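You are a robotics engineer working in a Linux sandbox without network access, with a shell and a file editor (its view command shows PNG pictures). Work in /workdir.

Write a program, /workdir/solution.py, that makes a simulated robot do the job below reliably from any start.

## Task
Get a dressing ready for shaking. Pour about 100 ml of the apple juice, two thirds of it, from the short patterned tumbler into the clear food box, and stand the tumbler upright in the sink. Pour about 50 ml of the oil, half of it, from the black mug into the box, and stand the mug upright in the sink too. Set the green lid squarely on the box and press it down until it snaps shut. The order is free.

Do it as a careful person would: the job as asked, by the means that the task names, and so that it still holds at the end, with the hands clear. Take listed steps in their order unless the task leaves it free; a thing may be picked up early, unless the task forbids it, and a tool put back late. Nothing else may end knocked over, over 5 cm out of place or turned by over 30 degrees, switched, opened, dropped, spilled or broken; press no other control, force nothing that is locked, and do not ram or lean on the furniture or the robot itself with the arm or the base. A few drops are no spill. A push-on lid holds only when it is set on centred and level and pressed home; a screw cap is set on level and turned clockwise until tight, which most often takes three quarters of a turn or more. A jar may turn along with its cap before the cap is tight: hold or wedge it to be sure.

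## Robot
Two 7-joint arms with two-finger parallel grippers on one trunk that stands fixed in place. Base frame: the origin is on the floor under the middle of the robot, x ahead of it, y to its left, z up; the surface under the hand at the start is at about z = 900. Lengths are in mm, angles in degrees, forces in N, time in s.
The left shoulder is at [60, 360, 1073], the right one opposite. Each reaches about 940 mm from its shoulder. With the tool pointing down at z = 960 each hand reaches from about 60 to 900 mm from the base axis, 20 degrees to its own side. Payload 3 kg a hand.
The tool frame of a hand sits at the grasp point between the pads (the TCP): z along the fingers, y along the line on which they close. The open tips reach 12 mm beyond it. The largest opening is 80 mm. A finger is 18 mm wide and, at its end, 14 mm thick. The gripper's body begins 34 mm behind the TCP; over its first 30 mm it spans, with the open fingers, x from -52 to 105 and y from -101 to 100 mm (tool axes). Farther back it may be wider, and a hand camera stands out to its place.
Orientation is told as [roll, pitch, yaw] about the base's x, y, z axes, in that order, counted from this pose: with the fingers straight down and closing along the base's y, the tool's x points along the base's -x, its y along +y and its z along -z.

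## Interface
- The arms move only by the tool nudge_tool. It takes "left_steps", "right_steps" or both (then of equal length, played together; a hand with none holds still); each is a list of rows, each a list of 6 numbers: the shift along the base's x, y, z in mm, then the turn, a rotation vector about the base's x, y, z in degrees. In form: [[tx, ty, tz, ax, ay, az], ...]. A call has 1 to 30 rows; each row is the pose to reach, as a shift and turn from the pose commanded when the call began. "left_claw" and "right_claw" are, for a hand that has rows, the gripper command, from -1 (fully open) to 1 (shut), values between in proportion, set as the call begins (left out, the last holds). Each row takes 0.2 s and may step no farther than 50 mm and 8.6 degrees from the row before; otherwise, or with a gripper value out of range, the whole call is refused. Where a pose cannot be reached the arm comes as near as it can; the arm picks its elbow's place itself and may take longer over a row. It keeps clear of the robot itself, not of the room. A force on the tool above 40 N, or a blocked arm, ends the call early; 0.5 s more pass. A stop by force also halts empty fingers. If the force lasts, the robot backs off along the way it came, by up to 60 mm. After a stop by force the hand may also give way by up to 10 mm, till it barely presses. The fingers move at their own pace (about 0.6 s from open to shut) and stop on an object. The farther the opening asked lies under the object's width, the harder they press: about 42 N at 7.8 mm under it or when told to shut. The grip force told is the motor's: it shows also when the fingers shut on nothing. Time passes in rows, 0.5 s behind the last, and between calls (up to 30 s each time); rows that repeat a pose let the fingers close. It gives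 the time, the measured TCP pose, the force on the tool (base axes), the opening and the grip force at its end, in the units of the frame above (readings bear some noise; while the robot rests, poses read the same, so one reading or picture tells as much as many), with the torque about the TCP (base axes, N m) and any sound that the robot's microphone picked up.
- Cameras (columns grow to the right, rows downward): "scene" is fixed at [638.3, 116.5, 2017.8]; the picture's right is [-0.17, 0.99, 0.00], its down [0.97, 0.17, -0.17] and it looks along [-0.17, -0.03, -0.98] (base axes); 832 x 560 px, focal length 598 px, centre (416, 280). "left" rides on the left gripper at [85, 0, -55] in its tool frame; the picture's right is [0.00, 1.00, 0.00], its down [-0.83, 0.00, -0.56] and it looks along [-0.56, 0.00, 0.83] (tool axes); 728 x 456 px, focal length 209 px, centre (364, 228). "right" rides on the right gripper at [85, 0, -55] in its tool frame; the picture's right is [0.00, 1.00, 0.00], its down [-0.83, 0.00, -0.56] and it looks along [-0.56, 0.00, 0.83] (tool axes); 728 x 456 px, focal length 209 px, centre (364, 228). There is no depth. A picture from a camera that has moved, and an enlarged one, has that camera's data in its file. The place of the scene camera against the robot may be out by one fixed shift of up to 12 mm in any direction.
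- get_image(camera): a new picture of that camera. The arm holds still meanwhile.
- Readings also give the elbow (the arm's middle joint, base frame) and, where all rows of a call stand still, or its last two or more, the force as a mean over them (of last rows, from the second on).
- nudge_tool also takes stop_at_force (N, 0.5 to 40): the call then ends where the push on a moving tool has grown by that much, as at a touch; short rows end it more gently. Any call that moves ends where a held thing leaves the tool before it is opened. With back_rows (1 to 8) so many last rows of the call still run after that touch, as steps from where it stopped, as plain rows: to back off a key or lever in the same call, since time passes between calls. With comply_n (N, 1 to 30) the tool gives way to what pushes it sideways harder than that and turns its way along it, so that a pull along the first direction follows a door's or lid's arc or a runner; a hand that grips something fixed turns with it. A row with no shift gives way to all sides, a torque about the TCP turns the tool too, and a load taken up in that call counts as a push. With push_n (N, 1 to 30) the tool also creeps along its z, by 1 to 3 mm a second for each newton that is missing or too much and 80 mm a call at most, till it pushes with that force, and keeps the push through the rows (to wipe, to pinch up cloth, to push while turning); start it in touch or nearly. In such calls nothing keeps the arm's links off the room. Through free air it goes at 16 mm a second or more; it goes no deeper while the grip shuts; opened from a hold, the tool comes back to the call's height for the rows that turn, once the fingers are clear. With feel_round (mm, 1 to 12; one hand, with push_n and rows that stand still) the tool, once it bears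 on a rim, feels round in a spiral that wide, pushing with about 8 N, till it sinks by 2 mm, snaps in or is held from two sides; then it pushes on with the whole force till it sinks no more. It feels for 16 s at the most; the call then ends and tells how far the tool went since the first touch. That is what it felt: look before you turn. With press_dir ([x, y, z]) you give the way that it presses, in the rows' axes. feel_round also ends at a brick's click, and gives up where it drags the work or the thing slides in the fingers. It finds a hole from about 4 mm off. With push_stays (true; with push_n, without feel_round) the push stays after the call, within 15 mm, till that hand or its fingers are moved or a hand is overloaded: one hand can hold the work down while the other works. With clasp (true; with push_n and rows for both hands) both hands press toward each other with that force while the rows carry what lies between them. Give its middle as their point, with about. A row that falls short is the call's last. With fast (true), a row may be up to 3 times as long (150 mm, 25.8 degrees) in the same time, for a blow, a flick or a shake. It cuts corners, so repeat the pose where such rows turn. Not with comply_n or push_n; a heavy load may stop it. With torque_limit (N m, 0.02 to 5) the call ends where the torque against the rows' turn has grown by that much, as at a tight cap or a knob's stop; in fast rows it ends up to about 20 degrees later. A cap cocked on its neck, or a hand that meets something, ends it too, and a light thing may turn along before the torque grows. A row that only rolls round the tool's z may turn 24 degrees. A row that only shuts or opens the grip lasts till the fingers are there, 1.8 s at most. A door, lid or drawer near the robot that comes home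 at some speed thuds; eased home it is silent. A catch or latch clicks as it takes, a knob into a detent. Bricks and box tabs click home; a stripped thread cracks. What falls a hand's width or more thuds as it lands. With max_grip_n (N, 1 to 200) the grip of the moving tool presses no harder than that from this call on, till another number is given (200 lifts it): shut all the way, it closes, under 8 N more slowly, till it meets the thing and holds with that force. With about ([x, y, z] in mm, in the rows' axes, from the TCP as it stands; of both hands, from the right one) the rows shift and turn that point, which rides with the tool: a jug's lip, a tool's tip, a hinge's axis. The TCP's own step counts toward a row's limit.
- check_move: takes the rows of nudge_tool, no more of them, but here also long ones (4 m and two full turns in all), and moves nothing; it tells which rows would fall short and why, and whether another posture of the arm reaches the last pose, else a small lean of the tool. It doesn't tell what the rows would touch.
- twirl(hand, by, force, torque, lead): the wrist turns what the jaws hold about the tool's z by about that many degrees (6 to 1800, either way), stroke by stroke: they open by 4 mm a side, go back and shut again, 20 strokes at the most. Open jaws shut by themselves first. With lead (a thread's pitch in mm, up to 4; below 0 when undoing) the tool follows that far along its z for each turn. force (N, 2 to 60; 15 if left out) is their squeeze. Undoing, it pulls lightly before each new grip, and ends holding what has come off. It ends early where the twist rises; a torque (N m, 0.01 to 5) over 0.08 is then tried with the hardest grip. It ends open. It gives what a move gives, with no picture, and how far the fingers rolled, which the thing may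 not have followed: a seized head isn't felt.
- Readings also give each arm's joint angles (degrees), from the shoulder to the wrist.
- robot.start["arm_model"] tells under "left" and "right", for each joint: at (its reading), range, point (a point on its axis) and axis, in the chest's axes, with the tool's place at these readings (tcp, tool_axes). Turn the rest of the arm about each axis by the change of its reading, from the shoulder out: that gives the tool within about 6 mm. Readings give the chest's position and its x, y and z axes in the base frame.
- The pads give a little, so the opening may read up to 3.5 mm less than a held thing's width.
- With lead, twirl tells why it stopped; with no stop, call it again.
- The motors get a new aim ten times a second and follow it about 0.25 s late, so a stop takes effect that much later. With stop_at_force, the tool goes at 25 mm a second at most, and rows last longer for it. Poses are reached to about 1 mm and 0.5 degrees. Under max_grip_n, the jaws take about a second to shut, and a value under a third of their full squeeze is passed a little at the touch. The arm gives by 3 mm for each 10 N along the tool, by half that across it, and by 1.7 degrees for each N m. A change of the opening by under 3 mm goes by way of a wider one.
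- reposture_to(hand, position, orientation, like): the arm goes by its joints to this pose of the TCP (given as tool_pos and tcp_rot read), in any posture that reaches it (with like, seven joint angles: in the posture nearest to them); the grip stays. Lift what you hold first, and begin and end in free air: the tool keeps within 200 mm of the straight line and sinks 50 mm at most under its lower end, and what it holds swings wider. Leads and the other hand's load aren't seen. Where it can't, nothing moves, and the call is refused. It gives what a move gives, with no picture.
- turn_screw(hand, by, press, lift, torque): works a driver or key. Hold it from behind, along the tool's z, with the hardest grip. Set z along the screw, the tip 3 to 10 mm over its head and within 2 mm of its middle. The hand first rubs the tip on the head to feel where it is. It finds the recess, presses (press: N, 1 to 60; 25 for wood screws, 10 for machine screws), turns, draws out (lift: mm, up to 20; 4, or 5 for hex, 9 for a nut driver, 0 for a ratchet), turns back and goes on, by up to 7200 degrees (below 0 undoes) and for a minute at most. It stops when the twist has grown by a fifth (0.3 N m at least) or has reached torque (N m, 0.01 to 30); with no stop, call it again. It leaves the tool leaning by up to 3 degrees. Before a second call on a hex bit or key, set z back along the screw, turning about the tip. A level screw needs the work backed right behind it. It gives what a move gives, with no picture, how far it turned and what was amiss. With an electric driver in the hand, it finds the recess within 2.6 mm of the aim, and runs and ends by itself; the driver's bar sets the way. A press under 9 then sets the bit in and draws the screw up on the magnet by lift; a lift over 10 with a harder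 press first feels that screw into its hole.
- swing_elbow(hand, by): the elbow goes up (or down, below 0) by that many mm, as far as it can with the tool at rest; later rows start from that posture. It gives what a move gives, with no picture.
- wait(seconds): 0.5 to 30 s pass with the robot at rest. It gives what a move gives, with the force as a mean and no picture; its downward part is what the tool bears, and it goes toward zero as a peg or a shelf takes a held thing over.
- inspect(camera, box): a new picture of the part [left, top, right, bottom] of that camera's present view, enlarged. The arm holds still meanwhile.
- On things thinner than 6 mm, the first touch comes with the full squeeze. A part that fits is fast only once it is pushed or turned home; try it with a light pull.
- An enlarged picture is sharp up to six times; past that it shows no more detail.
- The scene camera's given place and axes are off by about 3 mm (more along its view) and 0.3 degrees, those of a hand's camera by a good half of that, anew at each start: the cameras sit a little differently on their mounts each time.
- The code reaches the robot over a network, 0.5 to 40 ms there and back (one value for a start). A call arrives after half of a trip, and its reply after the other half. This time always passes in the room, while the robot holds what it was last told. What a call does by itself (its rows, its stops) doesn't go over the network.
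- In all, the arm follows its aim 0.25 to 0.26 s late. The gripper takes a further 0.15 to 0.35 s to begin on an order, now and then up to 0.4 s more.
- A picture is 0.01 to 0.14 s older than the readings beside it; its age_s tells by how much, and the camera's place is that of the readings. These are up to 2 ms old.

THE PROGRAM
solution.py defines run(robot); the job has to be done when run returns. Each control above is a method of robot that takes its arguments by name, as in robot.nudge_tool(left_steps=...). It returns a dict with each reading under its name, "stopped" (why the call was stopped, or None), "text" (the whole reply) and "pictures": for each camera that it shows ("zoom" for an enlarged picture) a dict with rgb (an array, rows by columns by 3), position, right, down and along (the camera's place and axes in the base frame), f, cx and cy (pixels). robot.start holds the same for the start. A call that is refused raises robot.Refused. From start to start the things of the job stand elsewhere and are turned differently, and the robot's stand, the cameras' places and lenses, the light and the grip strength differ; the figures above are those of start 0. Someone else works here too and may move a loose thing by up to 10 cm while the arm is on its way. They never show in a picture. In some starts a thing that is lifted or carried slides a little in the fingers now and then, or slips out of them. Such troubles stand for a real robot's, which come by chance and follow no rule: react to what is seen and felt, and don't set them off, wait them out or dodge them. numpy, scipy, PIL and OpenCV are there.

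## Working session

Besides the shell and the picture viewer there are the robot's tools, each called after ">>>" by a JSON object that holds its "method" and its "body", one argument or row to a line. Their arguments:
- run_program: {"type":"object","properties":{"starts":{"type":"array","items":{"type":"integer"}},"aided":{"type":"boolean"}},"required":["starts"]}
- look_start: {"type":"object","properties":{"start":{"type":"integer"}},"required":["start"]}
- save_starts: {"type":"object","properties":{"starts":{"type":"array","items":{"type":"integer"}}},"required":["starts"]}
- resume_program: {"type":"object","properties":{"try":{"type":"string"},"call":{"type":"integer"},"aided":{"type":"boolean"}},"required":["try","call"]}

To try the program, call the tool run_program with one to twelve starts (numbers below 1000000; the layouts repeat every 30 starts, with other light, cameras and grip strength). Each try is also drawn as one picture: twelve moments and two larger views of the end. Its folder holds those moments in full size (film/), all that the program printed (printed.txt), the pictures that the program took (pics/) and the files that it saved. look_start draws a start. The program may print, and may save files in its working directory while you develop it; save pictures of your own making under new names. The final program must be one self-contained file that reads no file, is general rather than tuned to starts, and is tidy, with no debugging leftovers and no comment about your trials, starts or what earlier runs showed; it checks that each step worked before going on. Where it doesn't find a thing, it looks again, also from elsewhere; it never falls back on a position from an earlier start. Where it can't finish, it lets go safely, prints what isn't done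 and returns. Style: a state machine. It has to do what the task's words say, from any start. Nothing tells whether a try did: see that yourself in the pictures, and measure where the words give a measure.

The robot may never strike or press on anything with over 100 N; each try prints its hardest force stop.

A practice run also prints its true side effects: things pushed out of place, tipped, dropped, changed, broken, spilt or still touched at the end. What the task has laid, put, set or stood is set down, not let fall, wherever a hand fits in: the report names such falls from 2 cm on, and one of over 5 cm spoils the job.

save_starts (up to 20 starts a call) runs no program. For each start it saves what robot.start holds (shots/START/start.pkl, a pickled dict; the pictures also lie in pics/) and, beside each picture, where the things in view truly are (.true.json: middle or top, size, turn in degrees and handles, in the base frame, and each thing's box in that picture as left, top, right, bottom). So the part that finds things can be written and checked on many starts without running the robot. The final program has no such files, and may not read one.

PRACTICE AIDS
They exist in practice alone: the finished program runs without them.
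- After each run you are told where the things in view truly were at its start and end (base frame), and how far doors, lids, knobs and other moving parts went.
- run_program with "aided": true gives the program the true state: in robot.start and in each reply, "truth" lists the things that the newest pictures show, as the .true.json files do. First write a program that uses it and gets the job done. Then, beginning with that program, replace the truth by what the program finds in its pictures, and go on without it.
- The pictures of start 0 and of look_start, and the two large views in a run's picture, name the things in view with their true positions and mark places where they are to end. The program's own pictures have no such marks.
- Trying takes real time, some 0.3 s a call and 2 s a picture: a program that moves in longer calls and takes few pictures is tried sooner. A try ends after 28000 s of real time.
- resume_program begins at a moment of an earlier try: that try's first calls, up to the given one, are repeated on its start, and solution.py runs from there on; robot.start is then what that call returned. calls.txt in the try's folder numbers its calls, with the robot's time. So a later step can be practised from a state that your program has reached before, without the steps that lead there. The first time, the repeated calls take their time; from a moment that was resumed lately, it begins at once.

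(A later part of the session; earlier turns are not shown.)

```bash
cd /workdir; cat src/d_job.py
```

```text
# ----------------------------------------------------------------------------------- the job

# Hand, pose, and the middle of the stretch of counter that its camera shows from there.
LOOKOUTS = [("right", (440, -280, 1240, 0, 0, 15), (480, -220)),
            ("left", (440, 400, 1240, 0, 0, 15), (550, 400)),
            ("left", (570, 90, 1240, 0, 0, 0), (720, -20))]
PARKED = {"left": (450, 430, 1220, 0, 0, 0), "right": (330, -640, 1280, 0, 0, 0)}
CAMERA_HEIGHT = {"tumbler": 1270, "mug": 1215, "box": 1215, "lid": 1170}
ROUND_ABOUT = np.array([(0, 0), (-90, 0), (0, 130), (0, -130), (90, 0)])
LID_SEATED = BOX_TOP + 22.0  # fingertips press the middle of a seated lid with the TCP under this height
CUP_WALL, BORDER, SKIRT, CORNER = (2, 10), (7, 16), (1, 5), (8, 28)  # what the fingers read on these parts
TRIES = 8


class Job:
    """The state machine: each state is a method that returns the next state."""

    def __init__(self, robot):
        self.robot = robot
        self.arms = {name: Arm(robot, name) for name in PARKED}
        self.left, self.right = self.arms["left"], self.arms["right"]
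        self.room = Room()
        self.leads = {}  # for each thing, the spots where it may be
        self.waiting = [TUMBLER, MUG]
        self.cup = self.tipping = None
        self.hold = self.lid_pinch = None  # how the left hand holds a cup, and the right one the lid
        self.lid_spot = None  # where the survey found the lid
        self.missed_at = None  # where the lid lay when the fingers last failed to get it
        self.turnover = None  # set while an upside-down lid is being righted
        self.taken_from = None  # the pose at which the held thing was gripped
        self.tab = UP  # the way that the lid's tab pointed when it was last held
        self.corners = []  # of the lid on the box, yet to be nudged
        self.full = {}  # grams borne before any pouring
        self.poured = {TUMBLER: 0.0, MUG: 0.0}
        self.failures = 0
        self.failed_pours = []
        self.to_do = ["pour the juice", "stand the tumbler in the sink", "pour the oil",
                      "stand the mug in the sink", "snap the lid on"]

    def run(self):
        state = self.survey
        state = first_state(self)  # DEV
        while state:
            stage(self, state)  # DEV
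            try:
                state = state()
            except (Trouble, self.robot.Refused) as trouble:
                print(f"{state.__name__}: {trouble}")
                state = self.after_trouble(state)
        print("Not done: " + ", ".join(self.to_do) if self.to_do else "All done.")

    def tick_off(self, step):
        if step in self.to_do:
            self.to_do.remove(step)

    def park(self, arm):
        goal = np.array(PARKED[arm.name], float)
        if np.abs(arm.pose - goal).max() > 5 and not arm.reach(self.room, [goal]):
            arm.rise(goal[2])
            arm.unwind(goal[:3].tolist())

    # Looking

    def looks(self, name):
        return tumbler_looks(self.poured[TUMBLER]) if name == "tumbler" else LOOKS[name]

    def spot(self, view, name, centre, reach=125):
        """Where the picture shows the thing, on the counter or (a cup) in the sink; else None."""
        looks, room = self.looks(name), self.room
        lid = sight_lid(view, centre) if name == "lid" else None
        if lid:
            return lid.place
        for foot in (COUNTER, SINK_FLOOR) if name in ("tumbler", "mug") else (COUNTER,):
            for place, score in locate([view], looks, centre, reach, foot, count=2):
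                seen(self, name, place, score, foot)  # DEV
                unmoved = name == "box" and distance(place.xy, room.places[name].xy) < 10
                possible = room.on_open_counter(place.xy) if foot == COUNTER else room.foot(place) == foot
                if possible and score >= looks.sure * (0.75 if unmoved else 1):
                    return place
        return None

    def stands(self, view, name, within):
        """Whether the picture shows the thing where the room has it."""
        looks, place = self.looks(name), self.room.places[name]
        found, score = locate([view], looks, place.xy, 2 * within, self.room.foot(place))[0]
        seen(self, name, found, score, "stands")  # DEV
        return score >= 0.6 * looks.sure and distance(found.xy, place.xy) < within

    def find(self, arm, name):
        """Looks down on each lead, then round about. Returns a close picture of the thing."""
        for centre in [lead + shift for shift in ROUND_ABOUT for lead in self.leads[name]]:
            for _ in range(3):
                if not arm.reach(self.room, arm.camera_over(np.r_[centre, CAMERA_HEIGHT[name]]), opening=80):
                    break
                view = arm.picture(zoomed=True)
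                place = self.spot(view, name, centre)
                if place is None:
                    break
                self.room.places[name], self.leads[name] = place, [place.xy]
                if distance(place.xy, centre) < 40:
                    return view
                centre = place.xy
        raise Trouble(f"the {name} is nowhere to be seen")

    def survey(self):
        """Finds the fixtures, and leads for the loose things; a second time from other spots."""
        shift = np.array([(0, 0, 0), (-70, 50, 30), (50, -50, 30), (-40, -60, 60)][self.failures % 4])
        views = []
        for hand, pose, field in LOOKOUTS:
            arm = self.arms[hand]
            arm.move([shifted(np.array(pose, float), shift)], opening=80)
            views.append((arm.picture(), field + shift[:2]))
            if arm is self.right:
                self.park(arm)
        self.room = Room()
        for name in ("sink", "drainer", "box", "lid", "mug", "tumbler"):
            found = [(score, place) for view, field in views
                     for place, score in locate([view], self.looks(name), field, 280, count=3)
                     if score > 0.75 * LOOKS[name].sure and self.room.on_open_counter(place.xy)]
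            if not found:
                raise Trouble(f"the {name} is nowhere to be seen")
            found.sort(key=lambda pair: -pair[0])
            self.room.places[name] = found[0][1]
            self.leads[name] = [place.xy for _, place in found[:4]]
            seen(self, name, found[0][1], found[0][0], COUNTER)  # DEV
        self.lid_spot = self.leads["lid"][0]
        return self.next_thing

    def note_neighbours(self, view, centre):
        """Adds the bottles and glasses round the centre to the room, and corrects the drainer."""
        places = self.room.places
        for kind in ("bottle", "glass"):
            for place, score in reversed(locate([view], LOOKS[kind], centre, 190, count=3)):
                seen(self, kind, place, score, COUNTER)  # DEV
                if score >= LOOKS[kind].sure and distance(place.xy, centre) > 60:
                    known = [name for name in places
                             if name.startswith(kind) and distance(places[name].xy, place.xy) < 58]
                    places[known[0] if known else f"{kind} {len(places)}"] = place
        place, score = locate([view], LOOKS["drainer"], places["drainer"].xy, 70)[0]
        seen(self, "drainer", place, score, COUNTER)  # DEV
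        if score >= LOOKS["drainer"].sure:
            places["drainer"] = place

    def find_handle(self, view):
        mug, arm = self.room.places["mug"], self.left
        evidence = handle_evidence(view, mug.xy)
        for shift in ROUND_ABOUT[1:] * 0.4:
            angles = 1.5 * np.arange(len(evidence))
            mug.yaw = angles[np.argmax(evidence)]
            log("handle", mug.yaw, evidence.max() / evidence[np.abs(wrap(angles - mug.yaw)) > 30].max())  # DEV
            if evidence.max() > 1.5 * evidence[np.abs(wrap(angles - mug.yaw)) > 30].max():
                return
            if arm.reach(self.room, arm.camera_over(np.r_[mug.xy + shift, CAMERA_HEIGHT["mug"]])):
                evidence = evidence + handle_evidence(arm.picture(zoomed=True), mug.xy)
        raise Trouble("the mug's handle is not to be made out")

    def next_thing(self):
        self.failures, self.failed_pours = 0, []
        self.cup = self.waiting.pop(0) if self.waiting else None
        if self.cup:
            return self.take_cup
        if any(step.startswith("pour") for step in self.to_do):
            return self.finish
        return self.take_lid

    # The cups

    def take_cup(self):
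        arm, room, cup = self.left, self.room, self.cup
        view = self.find(arm, cup.name)
        place = room.places[cup.name]
        if room.foot(place) == SINK_FLOOR and f"pour the {cup.liquid}" not in self.to_do:
            self.tick_off(f"stand the {cup.name} in the sink")
            return self.next_thing
        if cup is MUG:
            self.find_handle(view)
        else:
            self.note_neighbours(arm.picture(), place.xy)
        hold = plan_pinch(arm, room, cup)
        grip = hold.standing(arm, place.xy, room.foot(place))
        for way in ([at_height(arm.pose, 1150), at_height(grip, 1150)], [shifted(grip, 50 * UP)]):
            arm.move(way, opening=24)
            if not self.stands(arm.picture(), cup.name, 12):
                raise Trouble(f"the {cup.name} is no longer where it was")
        if arm.feel(grip, 6):
            raise Trouble(f"the fingers met something on their way to the {cup.name}")
        arm.shut_fingers()
        self.hold, self.taken_from = hold, arm.pose
        if not self.holds_cup():
            raise Trouble(f"the fingers missed the {cup.name}'s wall")
        del room.places[cup.name]
        arm.move([shifted(arm.pose, 25 * UP)], speed=80)
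        return self.aim if f"pour the {cup.liquid}" in self.to_do else self.stand_in_sink

    def aim(self):
        """Looks at the box afresh and brings the cup over it, ready to pour."""
        arm, room, hold = self.left, self.room, self.hold
        _, route = plan_pour(arm, room, hold, self.failed_pours)
        for shift, z in [(0, 1068)] + [(0.7 * shift, 1125) for shift in ROUND_ABOUT]:
            xy = room.places["box"].xy + shift
            views = [hold.viewing(arm, xy, z, spin) for spin in range(0, 360, 30)]
            if arm.reach(room, views, hold.spheres(), then=route[-1], speed=150, spin=35):
                found = self.spot(arm.picture(), "box", xy)
                if found:
                    room.places["box"] = found
                    self.tipping, route = plan_pour(arm, room, hold, self.failed_pours)
                    arm.move(route, speed=150, spin=30)
                    return self.pour
        raise Trouble("the box is nowhere to be seen")

    def weigh_cup(self):
        grams = self.left.weigh(self.cup.weighing)
        if not self.holds_cup():
            raise Trouble(f"the {self.cup.name} has left the fingers")
        return grams

    def check_box(self):
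        """The cup may hide the box by now, so only seeing it somewhere else counts."""
        box = self.room.places["box"]
        found, score = locate([self.left.picture()], LOOKS["box"], box.xy, 125)[0]
        seen(self, "box", found, score, "CHECK")  # DEV
        if score > 0.8 * LOOKS["box"].sure and distance(found.xy, box.xy) > 15:
            raise Trouble("the box is no longer where it was")

    def pour(self):
        """Tips the cup farther each time, and weighs it in between."""
        arm, cup = self.left, self.cup
        if cup in self.full:
            self.poured[cup] = (self.full[cup] - self.weigh_cup()) / cup.density
        else:
            self.full[cup] = (self.weigh_cup() + self.weigh_cup()) / 2
        if not self.failures:
            self.check_box()
        tilt = cup.tilt - 9
        while self.poured[cup] < 0.93 * cup.dose:
            if tilt > 100:
                raise Trouble(f"no more {cup.liquid} comes out")
            tipping = np.r_[np.arange(30, tilt - 14, 6), np.linspace(tilt - 14, tilt, 5), np.full(20, tilt)]
            for tilts in (tipping, np.linspace(tilt, Pour.READY, 12)[1:]):
                stopped = arm.play(self.tipping.poses(arm, tilts))
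                if stopped:
                    self.failed_pours.append(self.tipping)
                    raise Trouble(f"the pour was cut short: {stopped}")
            self.poured[cup] = (self.full[cup] - self.weigh_cup()) / cup.density
            log("POURED", cup.name, tilt, self.poured[cup], "full", self.full[cup])  # DEV
            tilt += np.clip(0.92 * (cup.dose - self.poured[cup]) / cup.ml_per_degree, 1, 10)
        print(f"Poured {self.poured[cup]:.0f} ml of {cup.liquid}.")
        self.tick_off(f"pour the {cup.liquid}")
        return self.stand_in_sink

    def stand_in_sink(self):
        arm, room, cup = self.left, self.room, self.cup
        place, route = plan_set_down(arm, room, self.hold)
        arm.move([*route[:-1], shifted(route[-1], 30 * UP)], speed=150, spin=35)
        if not arm.feel(shifted(route[-1], -20 * UP), 3, speed=15):
            raise Trouble(f"the {cup.name} did not meet the sink's floor")
        log("floor", arm.pose[2] - route[-1][2])  # DEV
        self.let_go(arm)
        room.places[cup.name], self.leads[cup.name] = place, [place.xy]
        arm.rise(COUNTER + 110)
        if not self.stands(arm.picture(), cup.name, 25):
            return self.take_cup
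        self.tick_off(f"stand the {cup.name} in the sink")
        return self.next_thing

    def let_go(self, arm):
        arm.open_fingers(24)
        if self.lid_pinch:
            self.tab = axes_of(arm.pose) @ self.lid_pinch.held.axes[:, 0]
        self.hold = self.lid_pinch = None
        arm.rise(arm.pose[2] + 45)

    # The lid

    def find_lid(self):
        """The lid's frame. Lying flat on the counter it rests on its tab, which raises that end."""
        view = self.find(self.right, "lid")
        lid = sight_lid(view, self.room.places["lid"].xy)
        if lid is None:
            raise Trouble("the lid's outline is not to be made out")
        seen(self, "lid", lid.place, lid.tilt, lid.origin[2])  # DEV
        flat = lid.tilt < 8 and lid.origin[2] < COUNTER + 24
        if lid.axes[:, 0] @ (UP if flat else self.tab) < 0:
            lid = lid.turned(180 * UP)
        return lid.place.frame(LID_ON_COUNTER).turned([0, -2.7, 0]) if flat else lid

    def take_lid(self):
        """Pinches the lid by its border or, if it is upside down, by its skirt."""
        arm, room = self.right, self.room
        self.park(self.left)
        lid = self.find_lid()
        if lid.tilt < 4 and np.linalg.norm(lid.origin - room.places["box"].point(z=BOX_TOP)) < 10:
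            return self.press_lid
        upright, steep = lid.tilt < 90, abs(lid.tilt - 90) < 35
        missed = self.missed_at is not None and distance(lid.origin, self.missed_at) < 5
        pinch = plan_lid(arm, room, lid_pinches(lid), lid)[0] if upright else plan_turnover(arm, room, lid)
        if pinch is None or steep or missed:
            self.missed_at = None
            free = self.draw_flat if steep else self.slide_out
            free(lid)
            raise Trouble("the lid could not be pinched as it lay")
        touch, self.missed_at = pinch.taking(arm, lid), lid.origin
        out = -axes_of(touch)[:, 2]
        arm.travel(room, shifted(touch, 60 * out), ignore=["lid"], opening=30)
        again = sight_lid(arm.picture(), lid.origin[:2])
        log("again", again and again.origin - lid.origin)  # DEV
        if again is None or distance(again.origin, lid.origin) > 10:
            raise Trouble("the lid is no longer where it was")
        met = arm.feel(shifted(touch, 15 * out), 3) or arm.feel(shifted(touch, -10 * out), 2, speed=10)
        log("met", met, (arm.pose - touch)[:3] @ out)  # DEV
        if not met or (arm.pose - touch)[:3] @ out > 8:
            raise Trouble("the fingers did not meet the lid where they should")
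        log("lid touch", (arm.pose - touch)[:3] @ out)  # DEV
        arm.move([shifted(arm.pose, -pinch.PRESS * out)])
        arm.shut_fingers(softly=True)
        log("lid width", arm.width, float(arm.read("grip_force")), arm.read("wrist_force"), pinch)  # DEV
        if not (arm.holds(*BORDER) if upright else arm.holds(*SKIRT)):
            raise Trouble("the fingers missed the lid's edge")
        self.lid_pinch, self.turnover = (pinch, None) if upright else (None, pinch)
        self.taken_from, self.missed_at = arm.pose, None
        del room.places["lid"]
        arm.move([shifted(arm.pose, (30 + 50 * np.linalg.norm(out[:2])) * UP)], speed=80)
        return self.lay_lid if upright else self.pass_lid

    def draw_flat(self, lid):
        """Draws the top of a lid that leans or stands on its edge toward free counter, till it lies down."""
        arm, room = self.right, self.room
        top = max(lid.points([(0, 50, 0), (0, -50, 0), (86, 0, 0), (-86, 0, 0)]), key=lambda point: point[2])
        ways = np.outer((1, -1), heading(bearing(lid.axes[:, 2])))
        for way in ways:
            lying = lid.origin + 70 * way
            if room.on_open_counter(lying[:2]) and room.clearance(np.r_[lying, 15][None], ["lid"]) > 0:
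                start = np.r_[top[:2], max(top[2], BOX_TOP + 22) + 45] - 35 * way
                behind = [arm.pose_for(start, turn(bearing(closing) * UP) @ FINGERS_DOWN) for closing in ways]
                if arm.reach(room, behind, opening=0) and not arm.feel(shifted(arm.pose, -50 * UP), 2):
                    arm.feel(shifted(arm.pose, 90 * way), 3)
                    self.leads["lid"] = [lying[:2]]
                return

    def slide_out(self, lid):
        """Slides a lid that lies hemmed in onto free counter, with shut fingers in its hollow."""
        arm = self.right
        start, shift = plan_slide(arm, self.room, lid, self.lid_spot)
        arm.travel(self.room, shifted(start, 70 * UP), ignore=["lid"], opening=0)
        if arm.feel(shifted(start, 20 * UP), 3) or not arm.feel(at_height(start, COUNTER + 10), 2, speed=10):
            raise Trouble("the fingers did not meet the lid where they should")
        log("slide touch", arm.pose)  # DEV
        arm.move([shifted(arm.pose, -UP)])
        arm.feel(shifted(arm.pose, shift), 8)
        log("slide end", arm.pose)  # DEV
        self.leads["lid"] = [arm.pose[:2], lid.origin[:2]]

    def pass_lid(self):
        """Passes the lid, which is upside down, from the right hand to the left one."""
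        left, right, turnover = self.left, self.right, self.turnover
        right.travel(self.room, turnover.offering(right), turnover.spheres(), low=True, speed=130)
        right.picture()  # DEV
        left.travel(self.room, drawn_back(turnover.MEETING, 60), opening=60)
        left.picture()  # DEV
        if left.feel(turnover.MEETING, 3):
            raise Trouble("the left fingers met something on their way to the lid")
        left.picture()  # DEV
        left.shut_fingers()
        left.picture(); log("corner width", left.width, left.read("wrist_force"))  # DEV
        if not left.holds(*CORNER):
            raise Trouble("the left fingers missed the lid")
        turnover.passed = True
        self.let_go(right)
        self.park(right)
        return self.right_lid

    def right_lid(self):
        """Rolls the lid over and lets it down on the counter, near where it first lay."""
        arm, turnover = self.left, self.turnover
        arm.picture()  # DEV
        load = lid_spheres(turnover.in_left_hand(self.right))
        goals = turnover.laying(arm, self.lid_spot)
        if not arm.reach(self.room, goals, load, ["counter"], short=30, speed=130):
            raise Trouble("no room to lay the lid down")
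        arm.picture()  # DEV
        arm.feel(shifted(arm.pose, -45 * UP), 1.5, speed=15)
        arm.picture(); log("laid", arm.pose)  # DEV
        arm.open_fingers(80)
        arm.picture()  # DEV
        self.turnover = None
        toward = heading(bearing(axes_of(arm.pose)[:, 2]))
        self.leads["lid"] = [(arm.pose[:3] + 55 * toward)[:2]]
        arm.move([shifted(arm.pose, -40 * toward)], speed=40)
        arm.picture()  # DEV
        return self.take_lid

    def lay_lid(self):
        """Measures box and lid in one picture, and lays the lid on the rim."""
        arm, room, pinch = self.right, self.room, self.lid_pinch
        _, box = plan_lid(arm, room, [pinch])
        arm.travel(room, pinch.viewing(arm, box), pinch.spheres(), low=True, speed=130)
        view = arm.picture()
        found = self.spot(view, "box", box.xy)
        if found is None:
            return self.search_box
        room.places["box"] = found = Place(found.xy, box.yaw + wrap(found.yaw - box.yaw, 180))
        if distance(found.xy, box.xy) > 20 or abs(found.yaw - box.yaw) > 15:
            raise Trouble("the box is no longer where it was")
        tool = Frame.of(arm.measured())
        lid, share = fit_lid(view, tool @ pinch.held)
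        seen(self, "lid", lid.place, share, lid.tilt)  # DEV
        if share < 0.3:
            self.put_back(arm, pinch)
            raise Trouble("the lid's outline is not to be made out")
        goal = pinch.laying(arm, found, tool.inverse() @ lid)
        goal[3] = arm.pose[3] + wrap(goal[3] - arm.pose[3])
        arm.move([at_height(goal, arm.pose[2]), shifted(goal, 15 * UP)], speed=100)
        if not arm.feel(shifted(goal, -16 * UP), 1.5, speed=10):
            raise Trouble("the lid did not meet the box")
        log("lid set", arm.pose[2] - goal[2])  # DEV
        self.corners = [(1, pinch.side), (-1, -pinch.side), (1, -pinch.side), (-1, pinch.side)]
        self.let_go(arm)
        arm.picture()  # DEV
        return self.seat_lid

    def search_box(self):
        """Puts the lid back, which frees the camera's view, and looks for the box from above."""
        self.put_back(self.right, self.lid_pinch)
        self.leads["box"] = [self.room.places["box"].xy]
        self.find(self.right, "box")
        raise Trouble("the box was not to be seen beside the lid")

    def seat_lid(self):
        """Nudges the overhanging corner inward, so that the far skirt drops over the rim."""
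        arm, box = self.right, self.room.places["box"]
        outside, inside = nudge_poses(arm, box, *self.corners.pop(0), arm.pose[3])
        arm.move([shifted(outside, 45 * UP)], opening=0)
        if arm.feel(outside, 3):
            raise Trouble("the fingers met something beside the lid")
        arm.feel(inside, 5, speed=10)
        log("pushed", distance(arm.pose, inside), arm.heard_snap)  # DEV
        arm.move([outside, shifted(outside, 45 * UP)], speed=80)
        arm.picture()  # DEV
        return self.press_lid

    def press_lid(self):
        """Presses the middle of the lid till it snaps, harder if it lies seated but does not."""
        arm, box = self.right, self.room.places["box"]
        over = np.r_[box.xy, BOX_TOP + 38, arm.pose[3], 0, 0]
        arm.move([at_height(over, arm.pose[2]), over], speed=100, opening=0)
        for force in (14, 21, 28):
            if not arm.feel(at_height(over, BOX_TOP + 2), force, speed=7.5):
                self.corners = []
                raise Trouble("there is no lid on the box")
            log("pressed", force, arm.pose[2], arm.heard_snap)  # DEV
            if arm.pose[2] > LID_SEATED:
                raise Trouble("the lid still rides on the rim")
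            if arm.heard_snap:
                self.tick_off("snap the lid on")
                arm.rise(BOX_TOP + 60)
                arm.picture()  # DEV
                return self.finish
        raise Trouble("the lid does not snap")

    # Recovering and ending

    def holds_cup(self):
        return self.hold is not None and self.left.holds(*CUP_WALL)

    def holds_lid(self):
        return self.lid_pinch is not None and self.right.holds(*BORDER)

    def after_trouble(self, state):
        self.left.picture(); self.right.picture()  # DEV
        self.failures += 1
        if state == self.finish:
            return None
        if state == self.survey:
            return self.survey if self.failures < TRIES else self.finish
        if self.failures > TRIES + 4:
            return self.finish
        if self.cup:
            return self.recover_cup
        return self.recover_turnover if self.turnover else self.recover_lid

    def back_off(self, arm, name, was_held):
        """Opens the empty hand and raises it. What it has lost is sought under it first."""
        if was_held:
            self.leads[name] = [arm.pose[:2], *self.leads[name][:1]]
        self.let_go(arm)
        arm.rise(COUNTER + 200)

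    def recover_cup(self):
        arm, cup = self.left, self.cup
        if not self.holds_cup():
            self.back_off(arm, cup.name, self.hold is not None)
            return self.take_cup if self.failures <= TRIES else self.next_thing
        upright = self.hold.righted(arm.pose)
        if np.abs(upright - arm.pose).max() > 10:
            arm.move([shifted(upright, 40 * UP)], speed=80, spin=25)
        if self.failures <= TRIES and f"pour the {cup.liquid}" in self.to_do:
            return self.aim
        if self.failures <= TRIES + 2:
            return self.stand_in_sink
        self.put_back(arm, self.hold)
        self.room.places[cup.name] = Place(arm.pose[:2])
        return self.next_thing

    def recover_lid(self):
        arm = self.right
        if self.holds_lid():
            arm.rise(BOX_TOP + 85)
            if self.failures <= TRIES:
                return self.lay_lid
            self.put_back(arm, self.lid_pinch)
        if self.corners:
            arm.rise(BOX_TOP + 55)
            return self.seat_lid
        self.back_off(arm, "lid", self.lid_pinch is not None)
        return self.take_lid if self.failures <= TRIES else self.finish

    def recover_turnover(self):
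        left, turnover = self.left, self.turnover
        if turnover.passed and left.holds(*CORNER):
            if self.failures <= TRIES:
                left.rise(COUNTER + 200)
                return self.right_lid
            left.feel(at_height(left.pose, COUNTER), 2)
        self.leads["lid"].append(turnover.MEETING[:2])
        left.open_fingers(80)
        left.move([drawn_back(left.pose, 70)], speed=80)
        self.park(left)
        if not turnover.passed:
            self.put_back(self.right, turnover)
        self.turnover = None
        return self.recover_lid

    def put_back(self, arm, hold):
        """Sets the held thing down where it was taken from; straight below if there is no way there."""
        arm.reach(self.room, [shifted(self.taken_from, 35 * UP)], hold.spheres(), low=True, speed=130)
        arm.feel(at_height(arm.pose, self.taken_from[2] - 15), 3, speed=15)
        self.let_go(arm)

    def finish(self):
        for arm in self.arms.values():
            self.park(arm)
        return None


def run(robot):
    prepare(robot)  # DEV
    Job(robot).run()
```

```bash
cd /workdir; cut -c1-200 runs/060_start1/log.txt | head -80; echo; cat runs/060_start1/printed.txt | head -30
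```

```text
== survey 0.0
travel [ 330. -640. 1280.    0.    0.    0.] [259.9 263.2 286.2 300.8] [61.1 52.8 52.8 58.3] 1240.0
   seen 3 sink [619.5 409.5] 0.0 score 0.34 900.0 err [-1.5  1.5]
   seen 3 drainer [ 699.  -178.1] 89.6 score 0.43 900.0 err [ 1.  -1.1]
   seen 3 box [ 433.  -133.5] 88.5 score 0.59 900.0 err [-1.  -1.5 -1.5]
   seen 3 lid [ 388.9 -320. ] 90.0 score 0.67 900.0 err (array([-1.1,  1. ,  0. ]), 3)
   seen 3 mug [334.6 503.4] 0.0 score 0.64 900.0 err (array([-0.4,  0.7]), 179.0)
   seen 3 tumbler [651.7  58.8] 0.0 score 0.42 900.0 err [-0.3 -0.2]
== next_thing 8.7
== take_lid 8.7
travel [ 450.  430. 1220.    0.    0.    0.] [121.8 116.5 146.3 198.5] [48.7 52.1 48.1 48.1] 1240.0
travel [ 450.  -320.  1089.2    0.     0.    20. ] [300.1 249.9 139.7 139.7] [58.3 43.3 41.6 44. ] 1280.0
   seen 4 lid [ 389.6 -321.3] 90.13 score 3.38 911.04 err (array([-0.4, -0.3,  0.1]), 3)
taking [(1, 1, 4, 30, np.float64(-5.9)), (1, -1, 4, 30, np.float64(-5.9)), (-1, 1, 4, 14, np.float64(-3.1)), (-1, -1, 4, 14, np.float64(-5.7))]
lidplan ((LidPinch(side=-1, sense=1, roll=4), Place(xy=array([ 433. , -133.5]), yaw=np.float64(88.5))), array([ 82. ,  13.8,  16.6, 103.7,  73.4,  42.1,  42.4,  23.3]), array([24.7, 16.9, 17.6, 22.5, 
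travel [ 436.8 -324.8  989.2   90.2    4.    -2.7] [139.7 111.9  78.9  45.7] [44.  31.  23.9 21. ] 1089.25
again [-0.7  1.7 -3.4]
met True -0.23
lid touch -0.23
lid width 10.9 40.0 [ 1.7 -0.2  7.1] LidPinch(side=-1, sense=1, roll=4)
== lay_lid 37.0
lidplan ((LidPinch(side=-1, sense=1, roll=4), Place(xy=array([ 433. , -133.5]), yaw=np.float64(88.5))), array([ 34.1,  25.5,  33.2, 103.7,  73.4,  42.1,  42.4,  23.3]), array([19.4, 18.5, 19.2, 22.5, 
travel [ 365.7 -106.7 1046.    88.5    0.     0. ] [16.5 41.2 46.3 60.3] [19.  21.4 21.7 26. ] 1025.0
STAGED DROP at [ 430.3 -313.  1025.8   90.1    3.8   -2.7]
  NOTE t 39.4 ['heard: thud'] None [ 416.3 -268.5 1030.7]
== recover_lid 39.4
== take_lid 44.1
travel [ 415.9 -206.1 1089.2   90.     0.    20. ] [134.8 122.  115.4 115.4] [29.  29.2 31.7 35.2] 1100.0
travel [ 321.9 -277.9 1089.2   30.    -0.    20. ] [115.4 115.4 125.5 149.4] [35.2 31.2 25.5 25.5] 1089.25
   seen 9 lid [ 270.9 -309.4] 90.85 score 177.76 904.34 err (array([-0.1, -1.4, -0.1]), 180)
taking [(1, 1, 4, 14, np.float64(-14.6)), (1, -1, 4, 14, np.float64(-14.6)), (-1, 1, 4, 17, np.float64(-5.2)), (-1, -1, 4, 17, np.float64(-6.4))]
turnplan False
slideplan [ 95.3 -55.    0. ] [ 271.5 -354.4  919.4  225.     0.     0. ] [121.4  21.4  21.4] [ 0.8 -8.3 -6. ]
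== recover_lid 48.8
== take_lid 54.1
travel [ 323.8 -278.9 1089.2   30.    -0.    20. ] [186.8 167.4 148.8 148.8] [31.5 28.5 25.7 25.7] 1134.25
   seen 12 lid [ 270.8 -309.4] 90.81 score 177.66 904.52 err (array([-0.2, -1.4, -0.2]), 180)
taking [(1, 1, 4, 14, np.float64(-14.6)), (1, -1, 4, 14, np.float64(-14.7)), (-1, 1, 4, 17, np.float64(-5.2)), (-1, -1, 4, 17, np.float64(-6.4))]
turnplan False
slideplan [ 95.3 -55.    0. ] [ 271.4 -354.4  919.5  225.     0.     0. ] [121.5  21.5  21.5] [ 0.9 -8.3 -6. ]
== recover_lid 55.9
== take_lid 61.3
travel [ 323.7 -278.9 1089.2   30.    -0.    20. ] [186.3 167.2 148.9 148.9] [31.7 28.6 25.7 25.7] 1134.25
   seen 15 lid [ 271.  -309.4] 90.79 score 177.82 904.47 err (array([ 0. , -1.4, -0.2]), 180)
taking [(1, 1, 4, 14, np.float64(-14.4)), (1, -1, 4, 14, np.float64(-14.5)), (-1, 1, 4, 17, np.float64(-5.1)), (-1, -1, 4, 17, np.float64(-6.4))]
turnplan False
slideplan [ 95.3 -55.    0. ] [ 271.6 -354.3  919.5  225.     0.     0. ] [121.5  21.5  21.5] [ 0.9 -8.2 -6. ]
== recover_lid 63.0
== take_lid 68.2
travel [ 323.9 -278.8 1089.2   30.    -0.    20. ] [186.4 167.1 148.7 148.7] [31.7 28.6 25.7 25.7] 1134.25
   seen 18 lid [ 270.8 -309.5] 90.8 score 177.91 904.15 err (array([-0.2, -1.5, -0.2]), 180)
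taking [(1, 1, 4, 14, np.float64(-14.2)), (1, -1, 4, 14, np.float64(-14.3)), (-1, 1, 4, 16, np.float64(-5.1)), (-1, -1, 4, 16, np.float64(-6.3))]
turnplan False
slideplan [ 95.3 -55.    0. ] [ 271.5 -354.5  919.1  225.     0.     0. ] [121.1  21.1  21.1] [ 0.8 -8.3 -6. ]
== recover_lid 69.5
== take_lid 74.8
travel [ 323.7 -279.  1089.2   30.    -0.    20. ] [186.3 167.1 148.9 148.9] [31.7 28.6 25.7 25.7] 1134.25
   seen 21 lid [ 270.9 -309.1] 90.77 score 178.1 904.33 err (array([-0.1, -1.1, -0.2]), 180)
taking [(1, 1, 4, 14, np.float64(-14.3)), (1, -1, 4, 14, np.float64(-14.3)), (-1, 1, 4, 16, np.float64(-5.1)), (-1, -1, 4, 16, np.float64(-6.3))]
turnplan False
slideplan [ 95.3 -55.    0. ] [ 271.5 -354.1  919.6  225.     0.     0. ] [121.6  21.6  21.6] [ 0.8 -8.3 -6. ]
== recover_lid 76.7
== take_lid 82.0
travel [ 323.8 -278.6 1089.2   30.    -0.    20. ] [186.4 167.1 148.7 148.7] [31.7 28.6 25.7 25.7] 1134.25
   seen 24 lid [ 270.8 -309.7] 90.79 score 177.34 904.41 err (array([-0.2, -1.7, -0.2]), 180)
taking [(1, 1, 4, 14, np.float64(-14.4)), (1, -1, 4, 14, np.float64(-14.5)), (-1, 1, 4, 16, np.float64(-5.1)), (-1, -1, 4, 16, np.float64(-6.4))]
turnplan False
slideplan [ 95.3 -55.    0. ] [ 271.5 -354.6  919.   225.     0.     0. ] [121.  21.  21.] [ 0.8 -8.4 -6.1]
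== recover_lid 83.3
== take_lid 88.7
travel [ 323.7 -279.1 1089.2   30.    -0.    20. ] [186.3 167.2 148.9 148.9] [31.7 28.6 25.7 25.7] 1134.25
   seen 27 lid [ 270.8 -309.3] 90.8 score 177.9 904.28 err (array([-0.2, -1.3, -0.2]), 180)
taking [(1, 1, 4, 14, np.float64(-14.4)), (1, -1, 4, 14, np.float64(-14.4)), (-1, 1, 4, 16, np.float64(-5.1)), (-1, -1, 4, 16, np.float64(-6.4))]
turnplan False
slideplan [ 95.3 -55.    0. ] [ 271.4 -354.3  919.4  225.     0.     0. ] [121.4  21.4  21.4] [ 0.8 -8.4 -6.1]
== recover_lid 90.4
== take_lid 96.2
travel [ 323.7 -278.8 1089.2   30.    -0.    20. ] [186.4 167.2 148.8 148.8] [31.7 28.6 25.7 25.7] 1134.25
   seen 30 lid [ 270.7 -309.5] 90.81 score 177.6 904.11 err (array([-0.3, -1.5, -0.2]), 180)
taking [(1, 1, 4, 14, np.float64(-14.6)), (1, -1, 4, 14, np.float64(-14.7)), (-1, 1, 4, 16, np.float64(-5.2)), (-1, -1, 4, 16, np.float64(-6.4))]

lay_lid: the right hand stopped on its way: staged drop
take_lid: no room to slide the lid out
take_lid: no room to slide the lid out
take_lid: no room to slide the lid out
take_lid: no room to slide the lid out
take_lid: no room to slide the lid out
take_lid: no room to slide the lid out
take_lid: no room to slide the lid out
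take_lid: no room to slide the lid out
Not done: snap the lid on
```

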